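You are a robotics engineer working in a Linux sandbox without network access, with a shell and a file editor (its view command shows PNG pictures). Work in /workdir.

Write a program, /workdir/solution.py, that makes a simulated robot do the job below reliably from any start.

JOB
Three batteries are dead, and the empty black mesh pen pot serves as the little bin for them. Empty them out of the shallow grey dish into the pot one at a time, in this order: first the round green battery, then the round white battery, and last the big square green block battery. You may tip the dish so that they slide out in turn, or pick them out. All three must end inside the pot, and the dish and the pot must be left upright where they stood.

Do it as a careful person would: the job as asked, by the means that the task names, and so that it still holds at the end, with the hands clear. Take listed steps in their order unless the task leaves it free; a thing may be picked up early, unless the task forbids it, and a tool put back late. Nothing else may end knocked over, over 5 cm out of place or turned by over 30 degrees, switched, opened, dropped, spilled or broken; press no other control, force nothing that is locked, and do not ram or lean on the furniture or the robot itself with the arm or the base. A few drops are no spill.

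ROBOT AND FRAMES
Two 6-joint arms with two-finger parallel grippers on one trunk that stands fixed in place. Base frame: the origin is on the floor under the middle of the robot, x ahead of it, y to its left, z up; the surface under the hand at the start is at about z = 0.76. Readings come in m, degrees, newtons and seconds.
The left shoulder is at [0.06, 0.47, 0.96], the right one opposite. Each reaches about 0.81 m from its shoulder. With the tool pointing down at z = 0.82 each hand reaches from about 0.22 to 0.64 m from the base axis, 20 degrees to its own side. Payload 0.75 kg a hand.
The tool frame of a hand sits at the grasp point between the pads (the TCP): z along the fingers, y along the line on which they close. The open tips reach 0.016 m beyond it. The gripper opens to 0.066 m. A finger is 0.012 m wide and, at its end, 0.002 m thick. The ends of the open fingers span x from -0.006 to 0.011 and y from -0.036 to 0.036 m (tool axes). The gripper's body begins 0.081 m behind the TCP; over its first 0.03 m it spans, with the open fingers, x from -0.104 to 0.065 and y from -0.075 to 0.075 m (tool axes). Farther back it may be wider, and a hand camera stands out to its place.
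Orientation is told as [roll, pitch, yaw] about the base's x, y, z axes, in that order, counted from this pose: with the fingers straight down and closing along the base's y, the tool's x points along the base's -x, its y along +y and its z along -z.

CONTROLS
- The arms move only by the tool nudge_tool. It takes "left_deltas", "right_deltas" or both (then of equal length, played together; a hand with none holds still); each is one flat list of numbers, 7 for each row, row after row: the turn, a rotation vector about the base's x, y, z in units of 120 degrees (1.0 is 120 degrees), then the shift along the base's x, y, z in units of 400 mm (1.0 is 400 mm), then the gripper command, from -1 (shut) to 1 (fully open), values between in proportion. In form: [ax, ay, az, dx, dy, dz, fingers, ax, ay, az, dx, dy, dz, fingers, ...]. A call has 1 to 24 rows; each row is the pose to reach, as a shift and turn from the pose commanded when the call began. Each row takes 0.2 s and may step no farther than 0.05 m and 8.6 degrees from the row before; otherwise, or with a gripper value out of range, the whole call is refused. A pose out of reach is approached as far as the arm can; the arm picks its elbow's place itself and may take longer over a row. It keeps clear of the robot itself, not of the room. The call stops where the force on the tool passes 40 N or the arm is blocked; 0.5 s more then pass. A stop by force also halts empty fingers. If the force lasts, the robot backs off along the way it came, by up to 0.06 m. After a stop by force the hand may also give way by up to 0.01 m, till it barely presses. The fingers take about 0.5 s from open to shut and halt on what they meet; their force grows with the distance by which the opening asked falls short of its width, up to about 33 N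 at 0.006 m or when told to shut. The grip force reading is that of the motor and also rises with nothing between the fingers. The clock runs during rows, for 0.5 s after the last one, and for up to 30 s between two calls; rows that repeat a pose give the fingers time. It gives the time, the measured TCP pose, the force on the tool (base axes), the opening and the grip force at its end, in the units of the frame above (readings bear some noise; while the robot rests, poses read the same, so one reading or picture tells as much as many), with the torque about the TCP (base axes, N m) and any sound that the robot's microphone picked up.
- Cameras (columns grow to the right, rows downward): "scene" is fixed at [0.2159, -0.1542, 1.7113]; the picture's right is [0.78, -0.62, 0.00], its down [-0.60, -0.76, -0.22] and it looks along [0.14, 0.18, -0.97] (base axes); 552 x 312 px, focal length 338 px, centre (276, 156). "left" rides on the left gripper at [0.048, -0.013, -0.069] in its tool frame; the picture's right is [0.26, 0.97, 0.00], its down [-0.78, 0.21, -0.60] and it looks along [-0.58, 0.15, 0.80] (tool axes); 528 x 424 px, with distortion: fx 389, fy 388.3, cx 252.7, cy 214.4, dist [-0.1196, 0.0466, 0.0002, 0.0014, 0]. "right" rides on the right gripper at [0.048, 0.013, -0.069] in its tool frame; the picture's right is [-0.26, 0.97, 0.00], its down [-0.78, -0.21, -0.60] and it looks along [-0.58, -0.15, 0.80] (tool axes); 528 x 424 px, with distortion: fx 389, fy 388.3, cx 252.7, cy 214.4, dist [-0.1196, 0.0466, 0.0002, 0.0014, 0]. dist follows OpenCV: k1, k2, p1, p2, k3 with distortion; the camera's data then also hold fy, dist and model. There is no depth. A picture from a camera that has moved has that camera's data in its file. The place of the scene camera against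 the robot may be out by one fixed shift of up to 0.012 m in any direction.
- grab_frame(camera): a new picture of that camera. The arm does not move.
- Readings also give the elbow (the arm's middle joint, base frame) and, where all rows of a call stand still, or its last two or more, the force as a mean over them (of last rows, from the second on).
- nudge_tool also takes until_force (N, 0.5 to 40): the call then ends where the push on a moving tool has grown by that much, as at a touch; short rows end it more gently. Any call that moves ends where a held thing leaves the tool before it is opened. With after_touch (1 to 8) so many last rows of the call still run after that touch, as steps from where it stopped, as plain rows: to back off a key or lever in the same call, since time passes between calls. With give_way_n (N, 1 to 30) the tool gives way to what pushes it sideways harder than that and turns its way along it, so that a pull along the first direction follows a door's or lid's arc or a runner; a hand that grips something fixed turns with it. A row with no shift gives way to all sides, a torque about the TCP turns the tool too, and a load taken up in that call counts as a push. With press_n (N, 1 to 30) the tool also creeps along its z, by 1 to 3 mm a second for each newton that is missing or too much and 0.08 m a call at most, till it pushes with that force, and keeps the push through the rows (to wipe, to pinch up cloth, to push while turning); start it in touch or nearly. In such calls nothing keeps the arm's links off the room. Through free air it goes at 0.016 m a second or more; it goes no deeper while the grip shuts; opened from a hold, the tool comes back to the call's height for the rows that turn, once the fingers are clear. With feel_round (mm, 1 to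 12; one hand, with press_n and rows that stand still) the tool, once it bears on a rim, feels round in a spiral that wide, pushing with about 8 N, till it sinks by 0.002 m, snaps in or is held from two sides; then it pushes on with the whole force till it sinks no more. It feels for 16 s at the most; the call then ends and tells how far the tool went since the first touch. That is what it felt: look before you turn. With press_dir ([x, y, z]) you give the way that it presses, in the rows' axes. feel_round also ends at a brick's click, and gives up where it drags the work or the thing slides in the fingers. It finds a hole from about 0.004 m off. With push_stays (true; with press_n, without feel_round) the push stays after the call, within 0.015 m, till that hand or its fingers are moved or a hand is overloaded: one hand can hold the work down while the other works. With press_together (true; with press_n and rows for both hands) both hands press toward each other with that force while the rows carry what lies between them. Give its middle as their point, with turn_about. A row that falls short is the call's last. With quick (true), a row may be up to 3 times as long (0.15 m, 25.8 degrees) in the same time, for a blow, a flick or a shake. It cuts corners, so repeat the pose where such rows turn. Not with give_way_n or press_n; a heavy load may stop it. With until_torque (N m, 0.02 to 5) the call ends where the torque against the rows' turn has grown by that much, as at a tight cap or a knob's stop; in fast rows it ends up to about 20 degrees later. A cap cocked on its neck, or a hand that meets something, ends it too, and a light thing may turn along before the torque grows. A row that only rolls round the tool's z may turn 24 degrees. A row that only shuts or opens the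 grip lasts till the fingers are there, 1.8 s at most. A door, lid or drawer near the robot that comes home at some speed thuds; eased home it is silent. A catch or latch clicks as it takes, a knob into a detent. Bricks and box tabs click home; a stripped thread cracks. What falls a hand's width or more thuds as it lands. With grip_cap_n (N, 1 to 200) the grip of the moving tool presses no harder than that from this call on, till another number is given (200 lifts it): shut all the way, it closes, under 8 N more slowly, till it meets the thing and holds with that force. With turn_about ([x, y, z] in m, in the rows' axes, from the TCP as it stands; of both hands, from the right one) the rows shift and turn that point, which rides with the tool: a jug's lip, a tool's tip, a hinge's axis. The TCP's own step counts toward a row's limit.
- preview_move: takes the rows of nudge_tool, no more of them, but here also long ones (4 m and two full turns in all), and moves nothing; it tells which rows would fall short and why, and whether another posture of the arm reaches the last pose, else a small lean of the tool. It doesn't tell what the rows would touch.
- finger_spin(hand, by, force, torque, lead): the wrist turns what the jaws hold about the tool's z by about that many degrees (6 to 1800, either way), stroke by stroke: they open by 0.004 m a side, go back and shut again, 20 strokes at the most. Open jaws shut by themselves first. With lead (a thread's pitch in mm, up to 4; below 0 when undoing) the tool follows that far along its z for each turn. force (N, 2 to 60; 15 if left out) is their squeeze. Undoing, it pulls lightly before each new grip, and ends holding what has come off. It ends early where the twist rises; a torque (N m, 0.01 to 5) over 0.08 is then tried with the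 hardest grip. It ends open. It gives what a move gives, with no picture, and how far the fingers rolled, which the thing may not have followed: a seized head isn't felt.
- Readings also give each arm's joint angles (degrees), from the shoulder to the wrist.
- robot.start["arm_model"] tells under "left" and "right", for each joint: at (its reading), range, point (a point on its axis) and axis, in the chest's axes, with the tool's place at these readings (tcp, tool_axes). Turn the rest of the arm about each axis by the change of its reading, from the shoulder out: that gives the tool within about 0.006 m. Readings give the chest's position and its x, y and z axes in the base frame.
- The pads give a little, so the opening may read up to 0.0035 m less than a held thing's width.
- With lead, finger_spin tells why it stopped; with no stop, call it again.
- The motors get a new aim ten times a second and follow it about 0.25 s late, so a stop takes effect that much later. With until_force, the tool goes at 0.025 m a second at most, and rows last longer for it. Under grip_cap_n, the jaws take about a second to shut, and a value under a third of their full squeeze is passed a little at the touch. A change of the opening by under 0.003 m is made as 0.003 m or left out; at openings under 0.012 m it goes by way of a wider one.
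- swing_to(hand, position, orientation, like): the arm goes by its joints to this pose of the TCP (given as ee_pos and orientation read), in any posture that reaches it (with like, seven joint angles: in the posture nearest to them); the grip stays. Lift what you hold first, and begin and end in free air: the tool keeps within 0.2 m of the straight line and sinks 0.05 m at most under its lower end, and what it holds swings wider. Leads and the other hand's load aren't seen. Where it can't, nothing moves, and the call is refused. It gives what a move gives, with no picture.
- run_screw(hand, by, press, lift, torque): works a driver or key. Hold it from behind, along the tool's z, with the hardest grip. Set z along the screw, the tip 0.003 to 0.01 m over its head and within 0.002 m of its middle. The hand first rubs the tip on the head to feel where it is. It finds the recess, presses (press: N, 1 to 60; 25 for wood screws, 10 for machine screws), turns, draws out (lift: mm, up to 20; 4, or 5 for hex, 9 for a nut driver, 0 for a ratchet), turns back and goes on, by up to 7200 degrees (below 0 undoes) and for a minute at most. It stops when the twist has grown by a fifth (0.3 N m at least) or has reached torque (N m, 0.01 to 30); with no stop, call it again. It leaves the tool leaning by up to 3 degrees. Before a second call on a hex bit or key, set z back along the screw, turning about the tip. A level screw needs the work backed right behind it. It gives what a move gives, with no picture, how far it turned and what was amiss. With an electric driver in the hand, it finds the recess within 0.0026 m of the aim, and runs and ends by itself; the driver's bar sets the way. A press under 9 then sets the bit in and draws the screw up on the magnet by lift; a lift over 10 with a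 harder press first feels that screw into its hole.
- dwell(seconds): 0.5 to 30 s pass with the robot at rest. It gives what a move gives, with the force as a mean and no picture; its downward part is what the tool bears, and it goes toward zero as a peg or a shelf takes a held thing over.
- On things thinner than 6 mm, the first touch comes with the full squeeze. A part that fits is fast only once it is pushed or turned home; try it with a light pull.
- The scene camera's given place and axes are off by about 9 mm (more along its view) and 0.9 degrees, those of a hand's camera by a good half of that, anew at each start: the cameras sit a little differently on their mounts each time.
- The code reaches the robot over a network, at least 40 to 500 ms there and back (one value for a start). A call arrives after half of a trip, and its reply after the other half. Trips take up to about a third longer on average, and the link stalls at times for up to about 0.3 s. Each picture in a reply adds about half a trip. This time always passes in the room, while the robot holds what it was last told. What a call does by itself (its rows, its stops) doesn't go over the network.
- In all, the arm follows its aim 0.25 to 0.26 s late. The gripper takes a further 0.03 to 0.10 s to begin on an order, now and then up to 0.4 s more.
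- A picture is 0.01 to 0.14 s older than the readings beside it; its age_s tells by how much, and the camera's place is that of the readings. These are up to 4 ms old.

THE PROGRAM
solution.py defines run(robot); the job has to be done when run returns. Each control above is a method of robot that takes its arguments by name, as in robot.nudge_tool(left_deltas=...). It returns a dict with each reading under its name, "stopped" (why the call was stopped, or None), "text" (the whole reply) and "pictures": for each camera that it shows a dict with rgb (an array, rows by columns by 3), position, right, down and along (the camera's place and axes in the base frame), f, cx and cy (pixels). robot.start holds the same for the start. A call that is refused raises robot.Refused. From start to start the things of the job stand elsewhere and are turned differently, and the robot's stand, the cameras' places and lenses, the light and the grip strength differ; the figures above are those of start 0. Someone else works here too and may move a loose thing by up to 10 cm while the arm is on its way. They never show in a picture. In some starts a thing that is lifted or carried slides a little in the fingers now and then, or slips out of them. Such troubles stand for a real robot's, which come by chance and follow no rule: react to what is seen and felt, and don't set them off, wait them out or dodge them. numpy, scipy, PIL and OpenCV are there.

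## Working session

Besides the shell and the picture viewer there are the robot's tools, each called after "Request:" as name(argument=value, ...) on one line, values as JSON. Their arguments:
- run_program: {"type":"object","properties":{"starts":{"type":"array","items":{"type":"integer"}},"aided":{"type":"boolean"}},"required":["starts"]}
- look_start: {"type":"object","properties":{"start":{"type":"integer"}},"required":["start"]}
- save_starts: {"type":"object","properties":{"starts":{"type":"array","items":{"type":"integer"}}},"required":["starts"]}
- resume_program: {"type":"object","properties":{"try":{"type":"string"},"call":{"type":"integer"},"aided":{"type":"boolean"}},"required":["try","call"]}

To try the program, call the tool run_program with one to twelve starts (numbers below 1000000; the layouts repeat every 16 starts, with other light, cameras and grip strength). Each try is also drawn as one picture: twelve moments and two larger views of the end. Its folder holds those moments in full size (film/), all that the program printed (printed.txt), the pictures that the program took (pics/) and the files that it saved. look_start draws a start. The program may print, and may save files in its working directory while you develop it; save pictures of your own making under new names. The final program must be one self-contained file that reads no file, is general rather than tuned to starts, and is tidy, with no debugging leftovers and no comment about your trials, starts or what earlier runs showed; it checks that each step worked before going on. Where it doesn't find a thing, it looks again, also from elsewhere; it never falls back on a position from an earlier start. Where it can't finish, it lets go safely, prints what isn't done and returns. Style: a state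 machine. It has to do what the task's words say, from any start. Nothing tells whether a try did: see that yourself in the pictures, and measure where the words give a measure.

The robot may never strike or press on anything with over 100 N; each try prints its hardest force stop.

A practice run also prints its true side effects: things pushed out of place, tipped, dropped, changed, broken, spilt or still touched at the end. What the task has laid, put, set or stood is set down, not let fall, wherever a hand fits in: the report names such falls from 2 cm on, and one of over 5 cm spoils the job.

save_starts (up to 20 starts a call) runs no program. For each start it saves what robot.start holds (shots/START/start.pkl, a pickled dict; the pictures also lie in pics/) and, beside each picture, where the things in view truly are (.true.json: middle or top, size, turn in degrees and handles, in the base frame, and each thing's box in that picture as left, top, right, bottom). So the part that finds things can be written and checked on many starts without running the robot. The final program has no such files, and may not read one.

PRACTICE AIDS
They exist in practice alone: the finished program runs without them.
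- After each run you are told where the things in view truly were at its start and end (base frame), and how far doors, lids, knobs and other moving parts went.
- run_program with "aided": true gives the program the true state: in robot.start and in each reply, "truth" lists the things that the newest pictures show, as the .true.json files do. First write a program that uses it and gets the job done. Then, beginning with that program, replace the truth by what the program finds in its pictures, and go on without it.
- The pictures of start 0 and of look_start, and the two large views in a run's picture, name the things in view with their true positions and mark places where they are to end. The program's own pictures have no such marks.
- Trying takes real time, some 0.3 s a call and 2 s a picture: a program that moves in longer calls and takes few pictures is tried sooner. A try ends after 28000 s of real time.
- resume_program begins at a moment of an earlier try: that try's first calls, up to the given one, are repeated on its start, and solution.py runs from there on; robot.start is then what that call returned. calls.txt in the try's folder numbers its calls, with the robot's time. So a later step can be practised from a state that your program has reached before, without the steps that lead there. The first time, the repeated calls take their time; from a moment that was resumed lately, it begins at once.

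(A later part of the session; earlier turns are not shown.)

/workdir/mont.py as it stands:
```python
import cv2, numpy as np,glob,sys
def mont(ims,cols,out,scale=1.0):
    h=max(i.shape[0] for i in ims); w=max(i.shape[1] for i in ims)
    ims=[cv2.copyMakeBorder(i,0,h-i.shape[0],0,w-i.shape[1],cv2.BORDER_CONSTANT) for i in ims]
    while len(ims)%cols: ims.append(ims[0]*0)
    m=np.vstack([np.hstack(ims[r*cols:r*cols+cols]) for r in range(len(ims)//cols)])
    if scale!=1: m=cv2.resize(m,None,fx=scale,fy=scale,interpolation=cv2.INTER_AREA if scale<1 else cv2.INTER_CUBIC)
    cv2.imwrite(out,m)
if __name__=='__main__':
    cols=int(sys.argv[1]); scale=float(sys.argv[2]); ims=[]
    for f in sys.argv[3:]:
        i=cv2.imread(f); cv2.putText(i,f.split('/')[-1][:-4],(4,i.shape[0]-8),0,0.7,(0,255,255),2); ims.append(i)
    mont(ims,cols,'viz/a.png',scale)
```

```bash
cd /workdir
cat > fitfinger.py <<'E'
import pickle, numpy as np, cv2, glob
from scipy.spatial.transform import Rotation as Rot
from scipy.optimize import least_squares
from scipy.ndimage import map_coordinates
from mont import mont
np.set_printoptions(precision=4,suppress=True,linewidth=160)
R0=np.diag([-1.,1,-1])
def ori(e): return Rot.from_euler('xyz',e,degrees=True).as_matrix()@R0
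def proj(c,X):
    x=X[...,0]/X[...,2]; y=X[...,1]/X[...,2]; k1,k2,p1,p2,k3=c['dist']; r=x*x+y*y; s=1+r*(k1+r*(k2+r*k3))
    return np.stack([c['f']*(x*s+2*p1*x*y+p2*(r+2*x*x))+c['cx'],c['fy']*(y*s+p1*(r+2*y*y)+2*p2*x*y)+c['cy']],-1)
def model(m,w,e=0):
    xp,xm,sp,sm,t0,st,si=m; P=[]
    h=np.linspace(0.002,0.035,14)+e; s=np.linspace(0.15,0.85,7)+e*100
    for g in(-1,1):
        P.append(np.c_[xp+sp*h,g*(w/2+t0+st*h),0.016-h])
        P.append(np.c_[xm-sm*h,g*(w/2+si*h),0.016-h])
        P.append(np.c_[xm+(xp-xm)*s,g*w/2+0*s,0.016+0*s])
    return np.vstack(P)
data=[]
for i in range(16):
    s=pickle.load(open(f'shots/{i}/start.pkl','rb'))
    for side in('left','right'):
        c=s['pictures'][side]; R=ori(s[side+'_orientation']); Rc=np.c_[c['right'],c['down'],c['along']]
        data.append(dict(c=c,t=R.T@(c['position']-s[side+'_ee_pos']),R=R.T@Rc,w=s[side+'_width'],g=cv2.GaussianBlur(c['rgb'].astype(np.float32).mean(2),(0,0),0.7),side=side,i=i))
m=np.array([0.009,-0.002,0.3,0.28,0.0015,0.35,0.0])
def uvn(d,m,off):
    uv=proj(d['c'],(model(m,d['w'])-d['t']-off)@d['R']); u2=proj(d['c'],(model(m,d['w'],1e-4)-d['t']-off)@d['R'])
    t=u2-uv; n=np.stack([t[...,1],-t[...,0]],-1); n/=np.linalg.norm(n,axis=-1,keepdims=True)
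    N=uv.shape[-2]//2
    for a in(0,N):
        cen=uv[...,a:a+N,:].mean(-2,keepdims=True); n[...,a:a+N,:]*=np.sign(((uv[...,a:a+N,:]-cen)*n[...,a:a+N,:]).sum(-1))[...,None]
    return uv,n
def samp(g,uv): return map_coordinates(g,[uv[...,1],uv[...,0]],order=1,mode='nearest')
G=np.stack(np.meshgrid(*[np.arange(-0.012,0.0121,0.002)]*3),-1).reshape(-1,1,3)
for d in data:
    uv,n=uvn(d,m,G); sc=(samp(d['g'],uv+7*n)-2*samp(d['g'],uv-7*n)).mean(1); d['off']=G[sc.argmax(),0]
for reach in(16,10,6,4,3,3):
    for d in data:
        uv,n=uvn(d,m,d['off']); t=np.arange(-reach,reach+.1,0.25); pr=samp(d['g'],uv[:,None]+t[None,:,None]*n[:,None]); gr=np.gradient(pr,axis=1)*4
        k=gr.argmax(1); d['obs']=uv+t[k][:,None]*n; d['n']=n; d['ok']=(gr.max(1)>12)&(uv[:,0]>4)&(uv[:,0]<523)
    def res(x):
        out=[]
        for j,d in enumerate(data):
            o=x[7+3*j:10+3*j]; uv=proj(d['c'],(model(x[:7],d['w'])-d['t']-o)@d['R'])
            out+= [(((uv-d['obs'])*d['n']).sum(1)*d['ok']),o/0.01]
        out.append((x[:7]-[0.009,-0.002,0.3,0.28,0.0015,0.35,0.0])/[.01,.01,.1,.1,.001,.05,.02])
        return np.concatenate(out)
    r=least_squares(res,np.r_[m,np.ravel([d['off'] for d in data])],loss='soft_l1',x_scale='jac',max_nfev=8); m=r.x[:7]
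    for j,d in enumerate(data): d['off']=r.x[7+3*j:10+3*j]
    print(m,np.median(abs(r.fun[r.fun!=0])))
O=np.array([d['off'] for d in data])*1000; print(O[0::2].mean(0),O[1::2].mean(0),O.std(0),abs(O).max(0))
for j,d in enumerate(data[:32]):
    f=r.fun[j*73:j*73+70]; print(d['i'],d['side'][0],np.round(d['off']*1000,1),d['ok'].sum(),np.round(np.median(abs(f[f!=0])),2),end=' | ')
E
python3 fitfinger.py
```

```text
[ 0.0087 -0.0019  0.2404  0.2517  0.0019  0.2679  0.055 ] 0.8300330801727427
[ 0.0085 -0.0016  0.2323  0.2892  0.0023  0.3328  0.0655] 0.5210390167558503
[ 0.0084 -0.0013  0.2008  0.3623  0.0027  0.4298  0.0995] 0.3506189980705694
[ 0.0084 -0.0013  0.1968  0.3658  0.0027  0.442   0.1009] 0.3500931314854489
[ 0.0084 -0.0013  0.1972  0.3649  0.0028  0.4413  0.1005] 0.3294858502349983
[ 0.0084 -0.0013  0.1965  0.3637  0.0028  0.4429  0.1   ] 0.3057887899033395
[-0.2809  0.1395 -0.0619] [ 0.033  -0.0303  0.4712] [5.5132 3.1174 5.8963] [12.2149  7.3157 10.9828]
0 l [-4.5  0.5 -0.9] 59 0.77 | 0 r [-3.2  1.7  5.2] 61 0.23 | 1 l [ 5.   4.4 -7.3] 51 0.26 | 1 r [ 1.6 -0.5 -6.1] 57 0.41 | 2 l [ 0.  -2.  10.1] 52 0.5 | 2 r [-7.7 -3.7 11. ] 57 0.69 | 3 l [ 2.9  4.6 -6.2] 61 0.23 | 3 r [ 0.6 -0.2 -5.4] 63 0.24 | 4 l [ 1.6 -2.   5.1] 54 0.48 | 4 r [-10.8   2.7   4.2] 59 0.28 | 5 l [-11.6   0.    5.9] 51 0.74 | 5 r [ 12.2   0.9 -10.6] 66 0.24 | 6 l [ 2.7 -0.7 -9.5] 60 0.5 | 6 r [ 0.8  7.3 -2.3] 64 0.22 | 7 l [ 1.   2.5 -5.6] 60 0.78 | 7 r [ 7.2  3.6 -1.9] 67 0.27 | 8 l [ 2.  -2.1 -3.5] 61 0.36 | 8 r [ 3.5  2.6 -1.2] 60 0.29 | 9 l [ 4.3  5.  -5.7] 59 0.24 | 9 r [ 0.1 -1.7 -1.2] 61 0.48 | 10 l [-5.2  0.3  8.5] 47 0.26 | 10 r [-5.  -1.4  6.1] 57 0.47 | 11 l [ 8.2 -1.2 -0.4] 55 0.86 | 11 r [-2.8 -5.5  2.3] 62 0.24 | 12 l [-9.9 -1.3  5.6] 56 0.84 | 12 r [ 7.9  4.3 -3.6] 68 0.25 | 13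 l [-4.4 -2.5  5.9] 54 0.33 | 13 r [2.  0.2 4.5] 60 1.4 | 14 l [ 1.9 -0.7 -2.9] 56 0.97 | 14 r [-5.5 -4.5 10.1] 48 0.27 | 15 l [ 1.3 -2.5  0. ] 58 0.26 | 15 r [-0.5 -6.2 -3.4] 62 0.26 | 
```

```bash
cd /workdir; python3 - <<'E'
s=open('fitfinger.py').read()
s=s[:s.index('for reach in')]
s=s.replace("m=np.array([0.009,-0.002,0.3,0.28,0.0015,0.35,0.0])","m=np.array([0.0084,-0.0013,0.2,0.36,0.0028,0.44,0.1])")
s+='''
for d in data: d['x']=np.r_[d['off'],0,0,0]; d['R0']=d['R']
def cam(d,x): return d['R0']@cv2.Rodrigues(x[3:6])[0]
sig=np.array([.006,.006,.006,.02,.02,.02])
for reach in(16,10,6,4,3,3,3,3):
    for d in data:
        d['R']=cam(d,d['x'])
        uv,n=uvn(d,m,d['x'][:3]); t=np.arange(-reach,reach+.1,0.25); pr=samp(d['g'],uv[:,None]+t[None,:,None]*n[:,None]); gr=np.gradient(pr,axis=1)*4
        w=np.clip(gr-0.6*gr.max(1,keepdims=True),0,None)+1e-9; k=(w*t).sum(1)/w.sum(1); d['obs']=uv+k[:,None]*n; d['n']=n; d['ok']=(gr.max(1)>6)&(uv[:,0]>4)&(uv[:,0]<523)
    def res(x):
        out=[]
        for j,d in enumerate(data):
            o=x[7+6*j:13+6*j]; uv=proj(d['c'],(model(x[:7],d['w'])-d['t']-o[:3])@cam(d,o))
            out+= [(((uv-d['obs'])*d['n']).sum(1)*d['ok'])/0.3,o/sig]
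        out.append((x[:7]-[0.009,-0.002,0.3,0.28,0.0015,0.35,0.0])/[.01,.01,.1,.1,.001,.1,.1])
        return np.concatenate(out)
    S=np.zeros((76*32+7,7+6*32)); S[:,:7]=1
    for j in range(32): S[76*j:76*j+76,7+6*j:13+6*j]=1
    r=least_squares(res,np.r_[m,np.ravel([d['x'] for d in data])],loss='soft_l1',x_scale='jac',max_nfev=15); m=r.x[:7]
    for j,d in enumerate(data): d['x']=r.x[7+6*j:13+6*j]
    print(m,0.3*np.median(abs(r.fun[r.fun!=0])))
O=np.array([np.r_[d['x'][:3]@d['R0']*1000,np.degrees(d['x'][3:])] for d in data]); print(O[0::2].mean(0),O[1::2].mean(0),O.std(0),abs(O).max(0))
for j,d in enumerate(data[:16]):
    f=r.fun[j*76:j*76+70]; print(d['i'],d['side'][0],np.round(O[j],1),d['ok'].sum(),np.round(0.3*np.median(abs(f[f!=0])),2))
'''
open('fitfinger2.py','w').write(s)
E
python3 fitfinger2.py
```

```text
[ 0.0084 -0.0013  0.2005  0.3623  0.0028  0.4397  0.1001] 0.2010470219280044
[ 0.0085 -0.0012  0.2011  0.3656  0.0027  0.4333  0.1012] 0.14359388260722505
[ 0.0082 -0.0017  0.2149  0.3347  0.0021  0.3972  0.0869] 0.08674532634220558
[ 0.0082 -0.0017  0.2167  0.3286  0.002   0.3932  0.0837] 0.0822705542660352
[ 0.0082 -0.0017  0.2181  0.3262  0.0021  0.3885  0.0826] 0.0792090585682559
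[ 0.0081 -0.0017  0.218   0.3256  0.0021  0.3893  0.0824] 0.07923409010171145
[ 0.0081 -0.0017  0.218   0.3257  0.0021  0.389   0.0825] 0.07972710512617134
[ 0.0081 -0.0017  0.218   0.3257  0.0021  0.3892  0.0825] 0.07991588629717944
[ 0.463   0.4948  0.2583 -0.1129 -0.2762 -0.1767] [-0.3535 -0.1687  0.5238 -0.1628  0.2062  0.1455] [2.8178 3.0484 7.3076 0.3507 0.4445 0.3348] [ 5.9163  6.4442 15.4289  0.739   1.0592  0.6687]
0 l [ 0.4  4.8  2.   0.2 -0.6 -0.6] 59 0.08
0 r [ 2.8 -1.1  6.  -0.3 -0.2  0.2] 62 0.08
1 l [ 5.6  1.1 -7.7 -0.4 -0.1  0.1] 61 0.08
1 r [-1.   2.  -5.2 -0.4  0.  -0. ] 65 0.09
2 l [-1.1 -6.4  7.9 -0.4 -0.5  0.1] 56 0.09
2 r [-1.3  1.  14.   0.5 -0.2  0.3] 58 0.06
3 l [ 4.3  2.5 -5.7 -0.1  0.5 -0.1] 62 0.06
3 r [-0.7  3.1 -4.4  0.   0.2  0.2] 66 0.09
4 l [-0.3 -4.1  2.9  0.1 -0.7  0.2] 58 0.09
4 r [ 3.8  5.5  8.9 -0.2  1.   0.2] 60 0.1
5 l [-1.7  5.  11.4 -0.6 -0.8 -0.6] 57 0.06
5 r [ -2.1  -2.7 -15.4   0.1  -0.    0. ] 68 0.07
6 l [ 0.4  3.  -9.1 -0.5 -0.3  0. ] 62 0.08
6 r [ 5.9 -0.7 -3.4 -0.3  0.6  0.3] 65 0.09
7 l [ 2.7  3.1 -4.6 -0.3 -0.1 -0.5] 64 0.12
7 r [ 1.3 -4.4 -6.2  0.2  0.2  0.4] 69 0.07
```

```bash
cd /workdir
cat > p1_vision.py <<'E'
"""Moves three batteries from the dish into the pen pot, one at a time and in the order asked."""
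from collections import namedtuple
from dataclasses import dataclass, field
from itertools import product

import cv2
import numpy as np
from scipy.spatial.transform import Rotation

TABLE = 0.76
DISH_OUTER, DISH_INNER = np.array([0.065, 0.045]), np.array([0.062, 0.042])
DISH_FLOOR, DISH_TOP = TABLE + 0.003, TABLE + 0.012
POT_RADIUS, POT_INNER, POT_TOP = 0.040, 0.036, TABLE + 0.098
TIP = np.array([0.0032, 0.0, 0.016])
UP = np.array([0.0, 0.0, 1.0])
DOWNWARD = np.diag([-1.0, 1.0, -1.0])


def turn(vector):
    return Rotation.from_rotvec(vector, degrees=True).as_matrix()


def heading(angle):
    return np.array([np.cos(np.radians(angle)), np.sin(np.radians(angle))])


def corners(half):
    return np.array(list(product((-1, 1), repeat=len(half)))) * half


def ring(radius, z, count=48):
    return np.c_[radius * heading(np.arange(count) * 360 / count).T, np.full(count, z)]


def placed(points, x, y, z, yaw):
    return points @ turn([0, 0, yaw]).T + [x, y, z]


def finger_section(side, opening, back):
    """Corners of a finger's cross-section in the tool frame, `back` metres behind its tip."""
    xs = (0.0081 + 0.218 * back, -0.0017 - 0.326 * back)
    ys = (opening / 2 + 0.0825 * back, opening / 2 + 0.0021 + 0.389 * min(back, 0.066))
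    return np.array([[x, side * y, TIP[2] - back] for x in xs for y in ys])


def finger_solids(opening):
    solids = []
    for side in (-1, 1):
        solids.append(np.vstack([finger_section(side, opening, back) for back in (0.0, 0.066)]))
        bulge = finger_section(side, opening, 0.058)
        solids.append(np.vstack([bulge, bulge + [0.016, 0.0, -0.008], bulge + [0.016, 0.0, -0.014]]))
    return solids


class View:
    """A picture, its camera's pose, and colour maps measured against the bare table."""

    def __init__(self, picture, position=None, axes=None, hidden_by=()):
        self.focal = np.array([picture["f"], picture.get("fy", picture["f"])])
        self.centre = np.array([picture["cx"], picture["cy"]])
        self.dist = picture.get("dist", np.zeros(5))
        self.position = np.array(picture["position"]) if position is None else position
        self.axes = np.c_[picture["right"], picture["down"], picture["along"]] if axes is None else axes
        rgb = cv2.GaussianBlur(picture["rgb"].astype(np.float32), (0, 0), 0.7)
        self.free = np.ones(rgb.shape[:2], np.float32)
        for solid in hidden_by:
            self.hide(solid)
        grey = rgb.mean(2)
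        plain = (np.ptp(rgb, axis=2) < 0.25 * grey) & (grey > 0.8 * np.percentile(grey, 95))
        white = np.median(rgb[plain], axis=0) if plain.any() else np.full(3, 160.0)
        red, green, blue = np.moveaxis(rgb / white.astype(np.float32), 2, 0)
        self.light = (red + green + blue) / 3
        self.green = (green - (red + blue) / 2) / (self.light + 0.08)
        self.blue = (blue - red) / (self.light + 0.08)

    def rays(self, points):
        local = (points - self.position) @ self.axes
        return local[..., :2] / np.maximum(local[..., 2:], 1e-3)

    def pixels(self, rays):
        x, y = np.moveaxis(np.clip(rays, -1.5, 1.5), -1, 0)
        k1, k2, p1, p2, k3 = self.dist
        r = x * x + y * y
        scale = 1 + r * (k1 + r * (k2 + r * k3))
        bent = [x * scale + 2 * p1 * x * y + p2 * (r + 2 * x * x), y * scale + 2 * p2 * x * y + p1 * (r + 2 * y * y)]
        return np.stack(bent, -1) * self.focal + self.centre

    def project(self, points):
        return self.pixels(self.rays(points))

    def sample(self, image, pixels):
        grid = pixels.reshape(-1, pixels.shape[-2], 2).astype(np.float32)
        return cv2.remap(image, grid, None, cv2.INTER_LINEAR).reshape(pixels.shape[:-1])

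    def outline(self, solid):
        """The corners of a convex solid that make up its silhouette, in order."""
        return solid[cv2.convexHull(self.rays(solid).astype(np.float32), returnPoints=False)[:, 0]]

    def silhouette(self, solid):
        loop = self.outline(solid)
        steps = np.linspace(0, 1, 24, endpoint=False)[:, None]
        border = loop[:, None] + steps * (np.roll(loop, -1, 0) - loop)[:, None]
        mask = np.zeros(self.free.shape, np.uint8)
        cv2.fillPoly(mask, [np.round(self.project(border.reshape(-1, 3))).astype(np.int32)], 1)
        return mask

    def hide(self, solid):
        self.free[cv2.dilate(self.silhouette(solid), np.ones((7, 7), np.uint8)) > 0] = 0

    def plan(self, centre, span, step, z):
        """The points of a square patch of the level plane at z, and their pixels."""
        line = np.arange(-span, span + step / 2, step)
        x, y = np.meshgrid(centre[0] + line, centre[1] + line)
        points = np.dstack([x, y, np.full_like(x, z)])
        return points, self.project(points)


Edge = namedtuple("Edge", "loop image contrast keep", defaults=(None,))
Fit = namedtuple("Fit", "values error seen share")


def edge_samples(view, edge, place, spacing=5.0):
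    """Points along a closed loop, with their pixels and the outward normals there."""
    start, end = edge.loop, np.roll(edge.loop, -1, 0)
    a, b = view.project(place(start)), view.project(place(end))
    length = np.linalg.norm(b - a, axis=1) + 1e-9
    total = np.r_[0, np.cumsum(length)]
    at = np.linspace(0, total[-1], int(np.clip(total[-1] / spacing, 24, 240)), endpoint=False) + 1e-6
    index = np.searchsorted(total, at) - 1
    points = start[index] + ((at - total[index]) / length[index])[:, None] * (end - start)[index]
    sense = np.sign(np.sum(a[:, 0] * b[:, 1] - a[:, 1] * b[:, 0]))
    normals = sense * ((b - a) / length[:, None])[index][:, ::-1] * [1, -1]
    keep = np.ones(len(points), bool) if edge.keep is None else edge.keep(points)
    return points[keep], view.project(place(points[keep])), normals[keep]


def fit_edges(view, edges, place, values, spread, reaches):
    """Adjusts `values` until the loops, put into the view by place(points, values), lie on the picture's edges.

    edges(values) lists the loops. An edge's image must fall outwards by at least its contrast a pixel.
    """
    prior, values, spread = np.array(values, float), np.array(values, float), np.array(spread, float)
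    for reach in reaches:
        offsets = np.arange(-reach - 1, reach + 1.1, 0.5)
        points, normals, targets, seen, total = [], [], [], 0, 0
        for edge in edges(values):
            model, pixels, outward = edge_samples(view, edge, lambda p: place(p, values))
            line = pixels[:, None] + offsets[:, None] * outward[:, None]
            free = view.sample(view.free, line) > 0.99
            fall = -np.gradient(view.sample(edge.image, line), 0.5, axis=1) / edge.contrast
            fall *= cv2.erode(free.astype(np.uint8), np.ones((1, 3), np.uint8))
            best = np.argmax(fall * (1 - 0.5 * (offsets / (reach + 1)) ** 2), axis=1)
            peak = fall[np.arange(len(best)), best]
            weight = np.clip(fall - 0.6 * peak[:, None], 1e-9, None) * (abs(offsets - offsets[best, None]) < 2.1)
            shift = (weight * offsets).sum(1) / weight.sum(1)
            visible = free[:, abs(offsets) < 2.1].all(1)
            found = visible & (peak > 1)
            points.append(model[found])
            normals.append(outward[found])
            targets.append((pixels + shift[:, None] * outward)[found])
            seen, total = seen + visible.sum(), total + len(model)
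        points, normals, targets = np.vstack(points), np.vstack(normals), np.vstack(targets)
        if len(points) < 10:
            return Fit(prior, spread, seen / max(total, 1), 0.0)

        def misses(trial):
            return np.sum((view.project(place(points, trial)) - targets) * normals, axis=1)

        miss = misses(values)
        slope = np.column_stack([(misses(values + 0.01 * step) - miss) / 0.01 for step in np.diag(spread)])
        change, lead = np.zeros(len(values)), (values - prior) / spread
        for width in np.geomspace(reach, max(0.6, reach / 6), 6):
            weight = 1 / (1 + ((miss + slope @ change) / width) ** 2) ** 2
            stiffness = slope.T @ (weight[:, None] * slope) + np.eye(len(values))
            change = -np.linalg.solve(stiffness, slope.T @ (weight * miss) + lead)
        values = values + change * spread
    error = np.sqrt(np.diag(np.linalg.inv(stiffness))) * spread
    return Fit(values, error, seen / total, np.sum(abs(misses(values)) < 1.2) / seen)


def calibrate_camera(picture, position, axes, opening):
    """The hand camera's true place and axes in the tool frame, from the outline of the open fingers."""
    view = View(picture, position, axes)
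    darkness = -np.log(view.light + 0.05)
    edges = []
    for side in (-1, 1):
        wedge = np.vstack([finger_section(side, opening, back) for back in (0.0, 0.045)])
        edges.append(Edge(view.outline(wedge), darkness, 0.06, lambda points: points[:, 2] > -0.02))
    samples = [edge_samples(view, edge, lambda points: points, 12.0) for edge in edges]
    points, _, normals = (np.vstack(part) for part in zip(*samples))
    across, along = np.arange(-0.012, 0.0121, 0.0015), np.arange(-0.024, 0.0241, 0.003)
    shifts = np.array(list(product(across, across, along))) @ axes.T
    pixels = view.project(points - shifts[:, None])
    inside, outside = (view.sample(view.light, pixels + step * normals) for step in (-6, 6))
    counted = view.sample(view.free, pixels)
    start = shifts[np.argmax(np.sum(counted * (np.minimum(outside, 0.6) - 2 * inside), axis=1))]

    def place(points, values):
        return (points - position - values[:3]) @ turn(values[3:]) + position

    fit = fit_edges(view, lambda values: edges, place, np.r_[start, 0, 0, 0], [0.006] * 3 + [0.4] * 3, (10, 6, 3, 2))
    return position + fit.values[:3], turn(fit.values[3:]) @ axes, fit
E
cat > t_cal.py <<'E'
from p1_vision import *
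import pickle,time
np.set_printoptions(precision=2,suppress=True,linewidth=160)
def ori(e): return Rotation.from_euler('xyz',e,degrees=True).as_matrix()@DOWNWARD
def calib(s,side,c=None):
    c=c or s['pictures'][side]; R=ori(s[side+'_orientation']); Rc=np.c_[c['right'],c['down'],c['along']]
    t=R.T@(c['position']-s[side+'_ee_pos']); 
    return (t,R.T@Rc)+calibrate_camera(c,t,R.T@Rc,s[side+'_width'])
if __name__=='__main__':
  for i in range(16):
    s=pickle.load(open(f'shots/{i}/start.pkl','rb'))
    for side in('left','right'):
        t0=time.time(); t,Rc,p,A,f=calib(s,side)
        print(i,side[0],(p-t)@Rc*1000,f.error[:3]*1000,round(f.seen,2),round(f.share,2),round(time.time()-t0,2),end=' | ')
    print()
E
python3 t_cal.py
```

```text
0 l [0.04 4.56 2.42] [0.18 0.35 0.18] 0.93 0.94 0.09 | 0 r [ 2.76 -1.03  6.27] [0.16 0.26 0.17] 0.87 1.0 0.06 | 
1 l [ 5.63  1.08 -7.33] [0.23 0.42 0.23] 0.94 0.89 0.06 | 1 r [-1.06  1.96 -4.69] [0.2  0.37 0.2 ] 0.98 0.96 0.06 | 
2 l [-1.28 -6.45  8.32] [0.17 0.34 0.19] 0.86 0.95 0.06 | 2 r [-1.35  0.88 14.22] [0.14 0.21 0.14] 0.78 1.0 0.07 | 
3 l [ 4.73  2.43 -5.17] [0.22 0.38 0.22] 0.95 0.95 0.06 | 3 r [-0.55  2.95 -4.17] [0.17 0.34 0.18] 0.97 0.97 0.06 | 
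4 l [-0.62 -4.27  3.14] [0.18 0.32 0.19] 0.9 0.9 0.06 | 4 r [3.99 5.33 9.2 ] [0.13 0.25 0.16] 0.84 0.97 0.06 | 
5 l [-1.95  4.93 11.72] [0.16 0.26 0.16] 0.82 0.93 0.06 | 5 r [ -2.19  -2.86 -14.9 ] [0.21 0.46 0.22] 1.0 0.98 0.08 | 
6 l [ 0.15  3.07 -8.69] [0.23 0.42 0.23] 0.99 0.9 0.06 | 6 r [ 6.18 -0.78 -3.17] [0.18 0.33 0.2 ] 0.93 0.99 0.07 | 
7 l [ 2.33  2.94 -4.14] [0.22 0.42 0.22] 0.95 0.91 0.07 | 7 r [ 1.44 -4.6  -5.59] [0.19 0.39 0.21] 0.98 0.99 0.06 | 
8 l [-0.99  0.39 -3.72] [0.2  0.37 0.2 ] 0.97 0.92 0.08 | 8 r [ 0.31 -2.14 -3.13] [0.18 0.37 0.2 ] 0.96 0.99 0.06 | 
9 l [ 5.61  1.13 -5.67] [0.22 0.39 0.2 ] 0.93 0.94 0.07 | 9 r [-2.46  0.37 -0.38] [0.18 0.33 0.18] 0.93 1.0 0.06 | 
10 l [-0.45 -1.24 10.2 ] [0.16 0.31 0.17] 0.82 0.89 0.06 | 10 r [ 0.38 -0.14  8.53] [0.16 0.25 0.16] 0.85 0.99 0.06 | 
11 l [ 1.04 -5.35 -5.02] [0.2  0.45 0.22] 0.96 0.9 0.06 | 11 r [-4.45  1.95  4.76] [0.16 0.28 0.15] 0.89 1.0 0.06 | 
12 l [-2.99  3.72 10.39] [0.18 0.24 0.17] 0.84 0.95 0.06 | 12 r [ 2.13 -4.13 -7.61] [0.19 0.38 0.2 ] 0.99 1.0 0.06 | 
13 l [-3.43 -0.43  7.37] [0.18 0.31 0.18] 0.88 0.95 0.06 | 13 r [-0.72 -3.7   2.88] [0.17 0.31 0.18] 0.89 0.99 0.06 | 
14 l [-0.24  0.51 -3.06] [0.19 0.38 0.22] 0.97 0.93 0.06 | 14 r [-3.2  -1.31 12.41] [0.15 0.23 0.15] 0.8 0.99 0.07 | 
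15 l [-1.74 -0.76 -0.71] [0.19 0.34 0.2 ] 0.94 0.9 0.07 | 15 r [-5.42  3.28 -0.78] [0.18 0.34 0.18] 0.94 0.94 0.07 | 
```

```bash
cd /workdir; cat > data.py <<'E'
from p1_vision import *
from t_cal import calib, ori
import pickle,glob
def logs(pattern='runs/005_*'):
    for d in sorted(glob.glob(pattern)):
        L=pickle.load(open(d+'/log.pkl','rb')); s=L[0][1]; cal={k:calib(s,k)[2:4] for k in('left','right')}
        T={t['name'].split()[0]:t for t in s['truth']}; last=s
        for tag,r in L[1:]:
            if not tag.startswith('pic_'): last=r; continue
            T={**T,**{(t['name'].split()[0] if t['name']!='battery charger' else 'charger'):t for t in r['truth']}}
            cam,c=list(r['pictures'].items())[0]
            if cam=='scene': yield d,tag[4:],(lambda c=c:View(c)),T,None,c; continue
            p=np.array(last[cam+'_ee_pos']); R=ori(last[cam+'_orientation']); w=last[cam+'_width']
            def mk(c=c,p=p,R=R,w=w,cal=cal[cam]): return View(c,p+R@cal[0],R@cal[1],[x@R.T+p for x in finger_solids(w)])
            yield d,tag[4:],mk,T,(p,R,w),c
E
cat > t_col.py <<'E'
from data import *
from mont import mont
ims=[];seen=set()
for d,tag,mk,T,pose,c in logs():
    if tag=='survey' and d not in seen and len(seen)<5:
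        seen.add(d); v=mk()
        f=lambda a:cv2.cvtColor(np.clip(a*255,0,255).astype(np.uint8),cv2.COLOR_GRAY2BGR)[:260,60:440]
        im=c['rgb'][...,::-1].copy(); im[v.free==0,2]=120
        ims+=[im[:260,60:440],f(v.light*0.8),f(v.green+0.2),f(v.blue*1.5+0.4)]
mont(ims,4,'viz/a.png')
E
python3 t_col.py
```

```text
(no output)
```

View /workdir/viz/a.png

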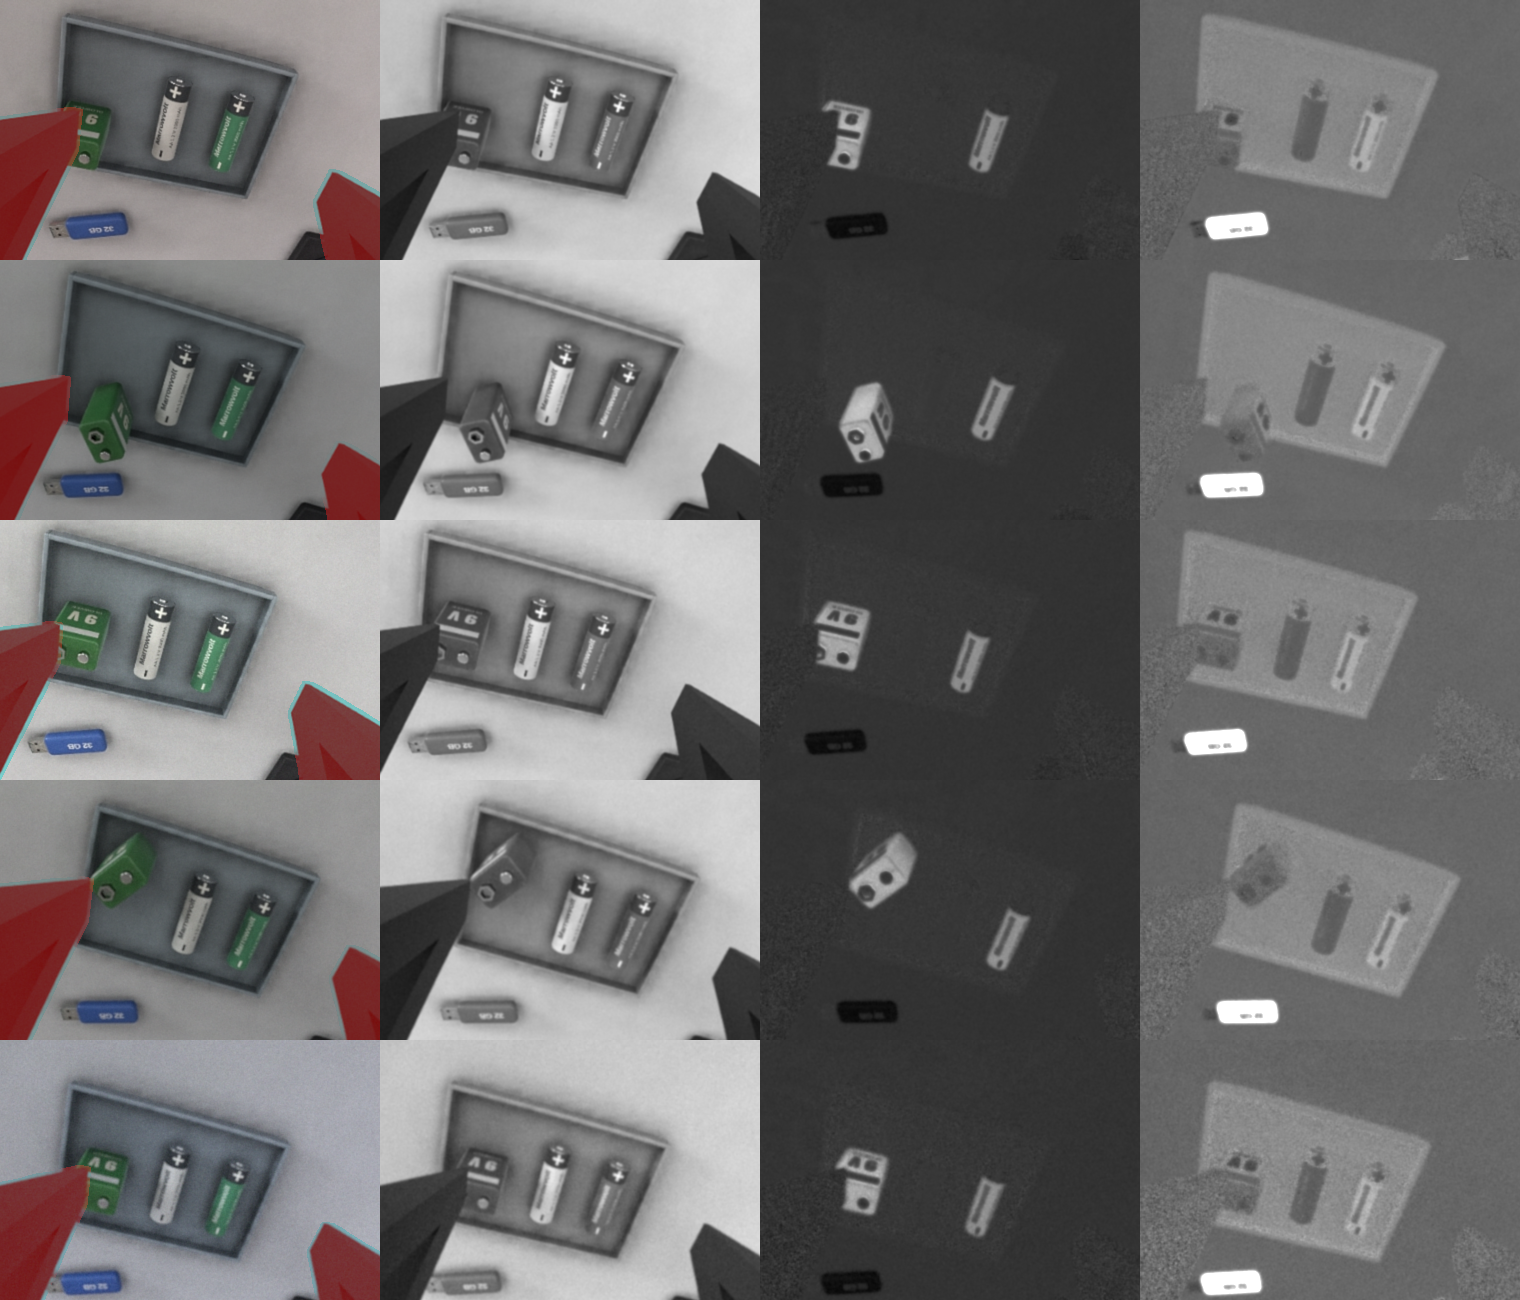

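```bash
cd /workdir; cat > p2_find.py <<'E'


def ramp(values, low, high):
    return np.clip((values - low) / (high - low), 0, 1).astype(np.float32)


Patch = namedtuple("Patch", "image z covers weight")


def match(view, patches, centre, span, step, radius, angles, count=1):
    """The best places (score, x, y, yaw) for a pattern of level patches. What is hidden counts as half."""
    line = np.arange(-round(radius / step), round(radius / step) + 1) * step
    u, v = np.meshgrid(line, line)
    layers = []
    for patch in patches:
        points, pixels = view.plan(centre, span + line[-1], step, patch.z)
        layers.append(view.sample((2 * patch.image - 1) * view.free, pixels))
    scores = []
    for angle in angles:
        c, s = heading(angle)
        kernels = [patch.covers(c * u + s * v, c * v - s * u).astype(np.float32) for patch in patches]
        scores.append(sum(patch.weight * cv2.filter2D(layer, -1, kernel / kernel.sum())
                          for patch, layer, kernel in zip(patches, layers, kernels)))
    inner = np.s_[len(line) // 2:-(len(line) // 2), len(line) // 2:-(len(line) // 2)]
    best = np.max(scores, 0)[inner] / sum(patch.weight for patch in patches)
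    yaws, points = np.asarray(angles)[np.argmax(scores, 0)][inner], points[inner]
    found = []
    for _ in range(count):
        at = np.unravel_index(np.argmax(best), best.shape)
        found.append((float(best[at]), *points[at][:2], float(yaws[at])))
        best[np.linalg.norm(points - points[at], axis=2) < radius] = -1
    return found


def box(half_x, half_y, shift=0.0):
    return lambda u, v: (abs(u - shift) <= half_x) & (abs(v) <= half_y)


def frame(half_x, half_y, width):
    return lambda u, v: box(half_x + width, half_y + width)(u, v) & ~box(half_x, half_y)(u, v)


def band(inner, outer):
    return lambda u, v: (np.hypot(u, v) >= inner) & (np.hypot(u, v) <= outer)


def spot_dish(view, centre, span):
    grey_blue = ramp(view.blue, 0.04, 0.1) * ramp(view.blue, 0.45, 0.3)
    dish = np.maximum(grey_blue * ramp(view.light, 0.2, 0.35) * ramp(view.light, 0.95, 0.8), ramp(view.green, 0.1, 0.3))
    bare = ramp(view.light, 0.55, 0.8) * ramp(abs(view.blue), 0.1, 0.05)
    patches = [Patch(dish, DISH_TOP, box(*DISH_OUTER), 1), Patch(dish, DISH_TOP, frame(*DISH_OUTER - 0.012, 0.012), 1),
               Patch(bare, DISH_TOP, frame(*DISH_OUTER + 0.002, 0.012), 1.5)]
    return match(view, patches, centre, span, 0.003, 0.1, np.arange(0, 180, 5))[0]


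def spot_pot(view, centre, span, count=1):
    dark, bright = ramp(view.light, 0.65, 0.4), ramp(view.light, 0.35, 0.65)
    patches = [Patch(dark, TABLE, band(0, 0.032), 1), Patch(dark, POT_TOP, band(0.0355, 0.0395), 1.5),
               Patch(bright, TABLE, band(0.043, 0.055), 1), Patch(bright, POT_TOP, band(0.042, 0.05), 1.5)]
    return match(view, patches, centre, span, 0.002, 0.056, [0], count)


def fit_dish(view, x, y, yaw, pivot, spread, reaches):
    """Fits the dish's x, y and yaw, and how far the view is off level (two tilts about the pivot and a height)."""
    def place(points, values):
        level = placed(points, values[0], values[1], values[5], values[2])
        return (level - pivot) @ turn([values[3], values[4], 0]).T + pivot

    mouth = np.c_[corners(DISH_INNER), np.full(4, DISH_TOP)]
    shell = np.vstack([np.c_[corners(DISH_OUTER), np.full(4, z)] for z in (TABLE, DISH_TOP)])
    shade, tint = -np.log(view.light + 0.05), np.minimum(view.blue, 0.2)

    def edges(values):
        order = cv2.convexHull(view.rays(place(shell, values)).astype(np.float32), returnPoints=False)[:, 0]
        return [Edge(mouth[[0, 1, 3, 2]], shade, 0.04), Edge(shell[order], tint, 0.015)]

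    return fit_edges(view, edges, place, [x, y, yaw, 0, 0, 0], spread, reaches)
E
cat > build.sh <<'E'
cat p1_vision.py p2_find.py $(ls p3_*.py p4_*.py p5_*.py 2>/dev/null) > lib.py
E
sh build.sh; sed -i 's/from p1_vision/from lib/' data.py t_cal.py
cat > t_dish.py <<'E'
from data import *
import time
np.set_printoptions(precision=1,suppress=True,linewidth=160)
for d,tag,mk,T,pose,c in logs():
    if d[-3:] not in('101','103','106','110'): continue
    if tag=='pre1' and nshow>1 : continue
    if tag in('survey','pre1','pre2','down'):
        if tag=='survey': nshow=globals().get('nshow',0)%3+1
        if nshow>1: continue
        v=mk(); D=T['battery']; t0=time.time()
        if tag=='survey':
            sc,x,y,yaw=spot_dish(v,D['centre'],0.1); f=fit_dish(v,x,y,yaw,pose[0],[.006,.006,4,3,3,.006],(12,8,4,3,2))
        else:
            f=fit_dish(v,*f.values[:3],pose[0],[.006,.006,4,3,3,.006],(14,12,8,4,3,2))
        k=np.array([1000,1000,1,1,1,1000])
        print(d[-3:],tag,round(sc,2),(f.values-np.r_[D['centre'][:2],D['yaw']%180,0,0,0])*k,f.error*k,round(f.seen,2),round(f.share,2),round(pose[0][2],4))
E
python3 t_dish.py
```

```text
101 survey 0.53 [-2.  -1.1  0.6 -2.4  1.2  0.7] [0.5 1.2 0.1 0.4 0.2 0.4] 0.89 0.83 0.916
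101 pre1 0.53 [  7.1  -0.2   0.7  -0.8   0.8 -13.4] [2.9 2.6 0.3 1.2 1.4 1.8] 0.38 0.7 0.8605
101 pre2 0.53 [ 8.1  2.   1.4 -2.1  2.1 -6.9] [3.6 1.4 0.6 0.9 1.7 3. ] 0.24 0.78 0.8132
101 down 0.53 [ 9.4  2.9  1.6 -2.1  1.6 -6. ] [1.1 0.7 0.7 0.7 1.4 1.1] 0.3 0.46 0.7805
103 survey 0.62 [-3.5 -5.3 -1.5 -2.9  0.7  1.8] [0.5 1.1 0.2 0.4 0.2 0.4] 0.89 0.88 0.9155
103 pre1 0.62 [-0.6 -3.3 -1.3 -2.4  0.3 -4.3] [4.2 2.5 0.4 1.4 1.9 4.2] 0.22 0.98 0.8598
103 pre2 0.62 [ 4.1 -1.5 -1.  -2.8  0.8 -6.4] [2.2 1.1 0.5 1.  1.8 1.2] 0.24 0.86 0.8149
103 down 0.62 [ 4.7 -2.  -0.8 -2.5  1.  -4.4] [1.  0.6 0.6 0.7 1.6 1.2] 0.25 0.54 0.7809
106 survey 0.49 [-0.3  2.3  2.  -0.1 -0.3 -2.1] [0.6 1.1 0.1 0.4 0.2 0.4] 0.92 0.83 0.9152
106 pre1 0.49 [ 3.7  3.5  1.8 -0.7 -0.6 -7. ] [4.1 2.1 0.4 1.1 1.8 4.2] 0.25 0.99 0.8588
106 pre2 0.49 [ 7.9  4.   2.1 -0.3  0.3 -8. ] [3.3 1.3 0.5 0.8 1.7 3.1] 0.19 0.97 0.8134
106 down 0.49 [ 27.9   9.5   3.8   1.3   4.8 -16.8] [0.3 1.2 0.7 0.6 1.5 2.6] 0.37 0.45 0.7797
110 survey 0.6 [-1.9  2.7  2.3 -2.5  2.2  1.1] [0.5 1.3 0.2 0.5 0.2 0.4] 0.9 0.83 0.9129
110 pre1 0.6 [ 7.4  4.8  2.5 -3.   1.9 -9.8] [1.2 0.6 0.2 0.3 0.6 0.5] 0.6 0.63 0.8591
110 pre2 0.6 [12.6  5.1  3.4 -2.5  3.7 -8.2] [1.4 1.  0.5 0.5 1.3 1.4] 0.42 0.54 0.8151
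110 down 0.6 [15.2  6.3  3.5 -2.3  2.9 -7.8] [0.2 0.5 0.3 0.5 0.5 0.6] 0.42 0.37 0.7812
```

```bash
cd /workdir; cat > t_dish2.py <<'E'
from data import *
from mont import mont
np.set_printoptions(precision=2,suppress=True,linewidth=160)
rows=[]
for d,tag,mk,T,pose,c in logs():
    if tag!='survey': continue
    v=mk(); D=T['battery']
    sc,x,y,yaw=spot_dish(v,D['centre'],0.1); f=fit_dish(v,x,y,yaw,pose[0],[.006,.006,4,3,3,.006],(12,8,4,3,2))
    val=f.values; pv=pose[0]
    pl=lambda p:(placed(p,val[0],val[1],val[5],val[2] if abs(val[2]-90)<90 else val[2])-pv)@turn([val[3],val[4],0]).T+pv
    # profiles across each wall at rim height
    t=np.arange(-0.012,0.0121,0.0002); s=np.linspace(-0.5,0.5,21)[:,None]; prof=[]
    for k,(ax,sg) in enumerate(((0,1),(0,-1),(1,1),(1,-1))):
        P=np.zeros((21,len(t),3)); P[...,2]=DISH_TOP; P[...,ax]=sg*(DISH_OUTER[ax]+t); P[...,1-ax]=s*DISH_OUTER[1-ax]
        uv=v.project(pl(P.reshape(-1,3)).reshape(P.shape))
        prof.append([np.median(v.sample(im,uv),0) for im in (v.light,v.blue)])
    rows.append(prof)
rows=np.array(rows)
im=np.full((500,1600,3),255,np.uint8)
for k in range(4):
    for m in range(-12,13,1): cv2.line(im,(k*400+200+m*16,0),(k*400+200+m*16,500),(0,0,0) if m==0 else (225,225,225),1)
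    for r in rows[::2]:
        cv2.polylines(im,[np.c_[k*400+200+t*16000,490-r[k,0]*450].astype(np.int32)],False,(0,0,200),1)
        cv2.polylines(im,[np.c_[k*400+200+t*16000,450-r[k,1]*800].astype(np.int32)],False,(200,0,0),1)
cv2.imwrite('viz/a.png',im)
E
python3 t_dish2.py
```

```text
(no output)
```

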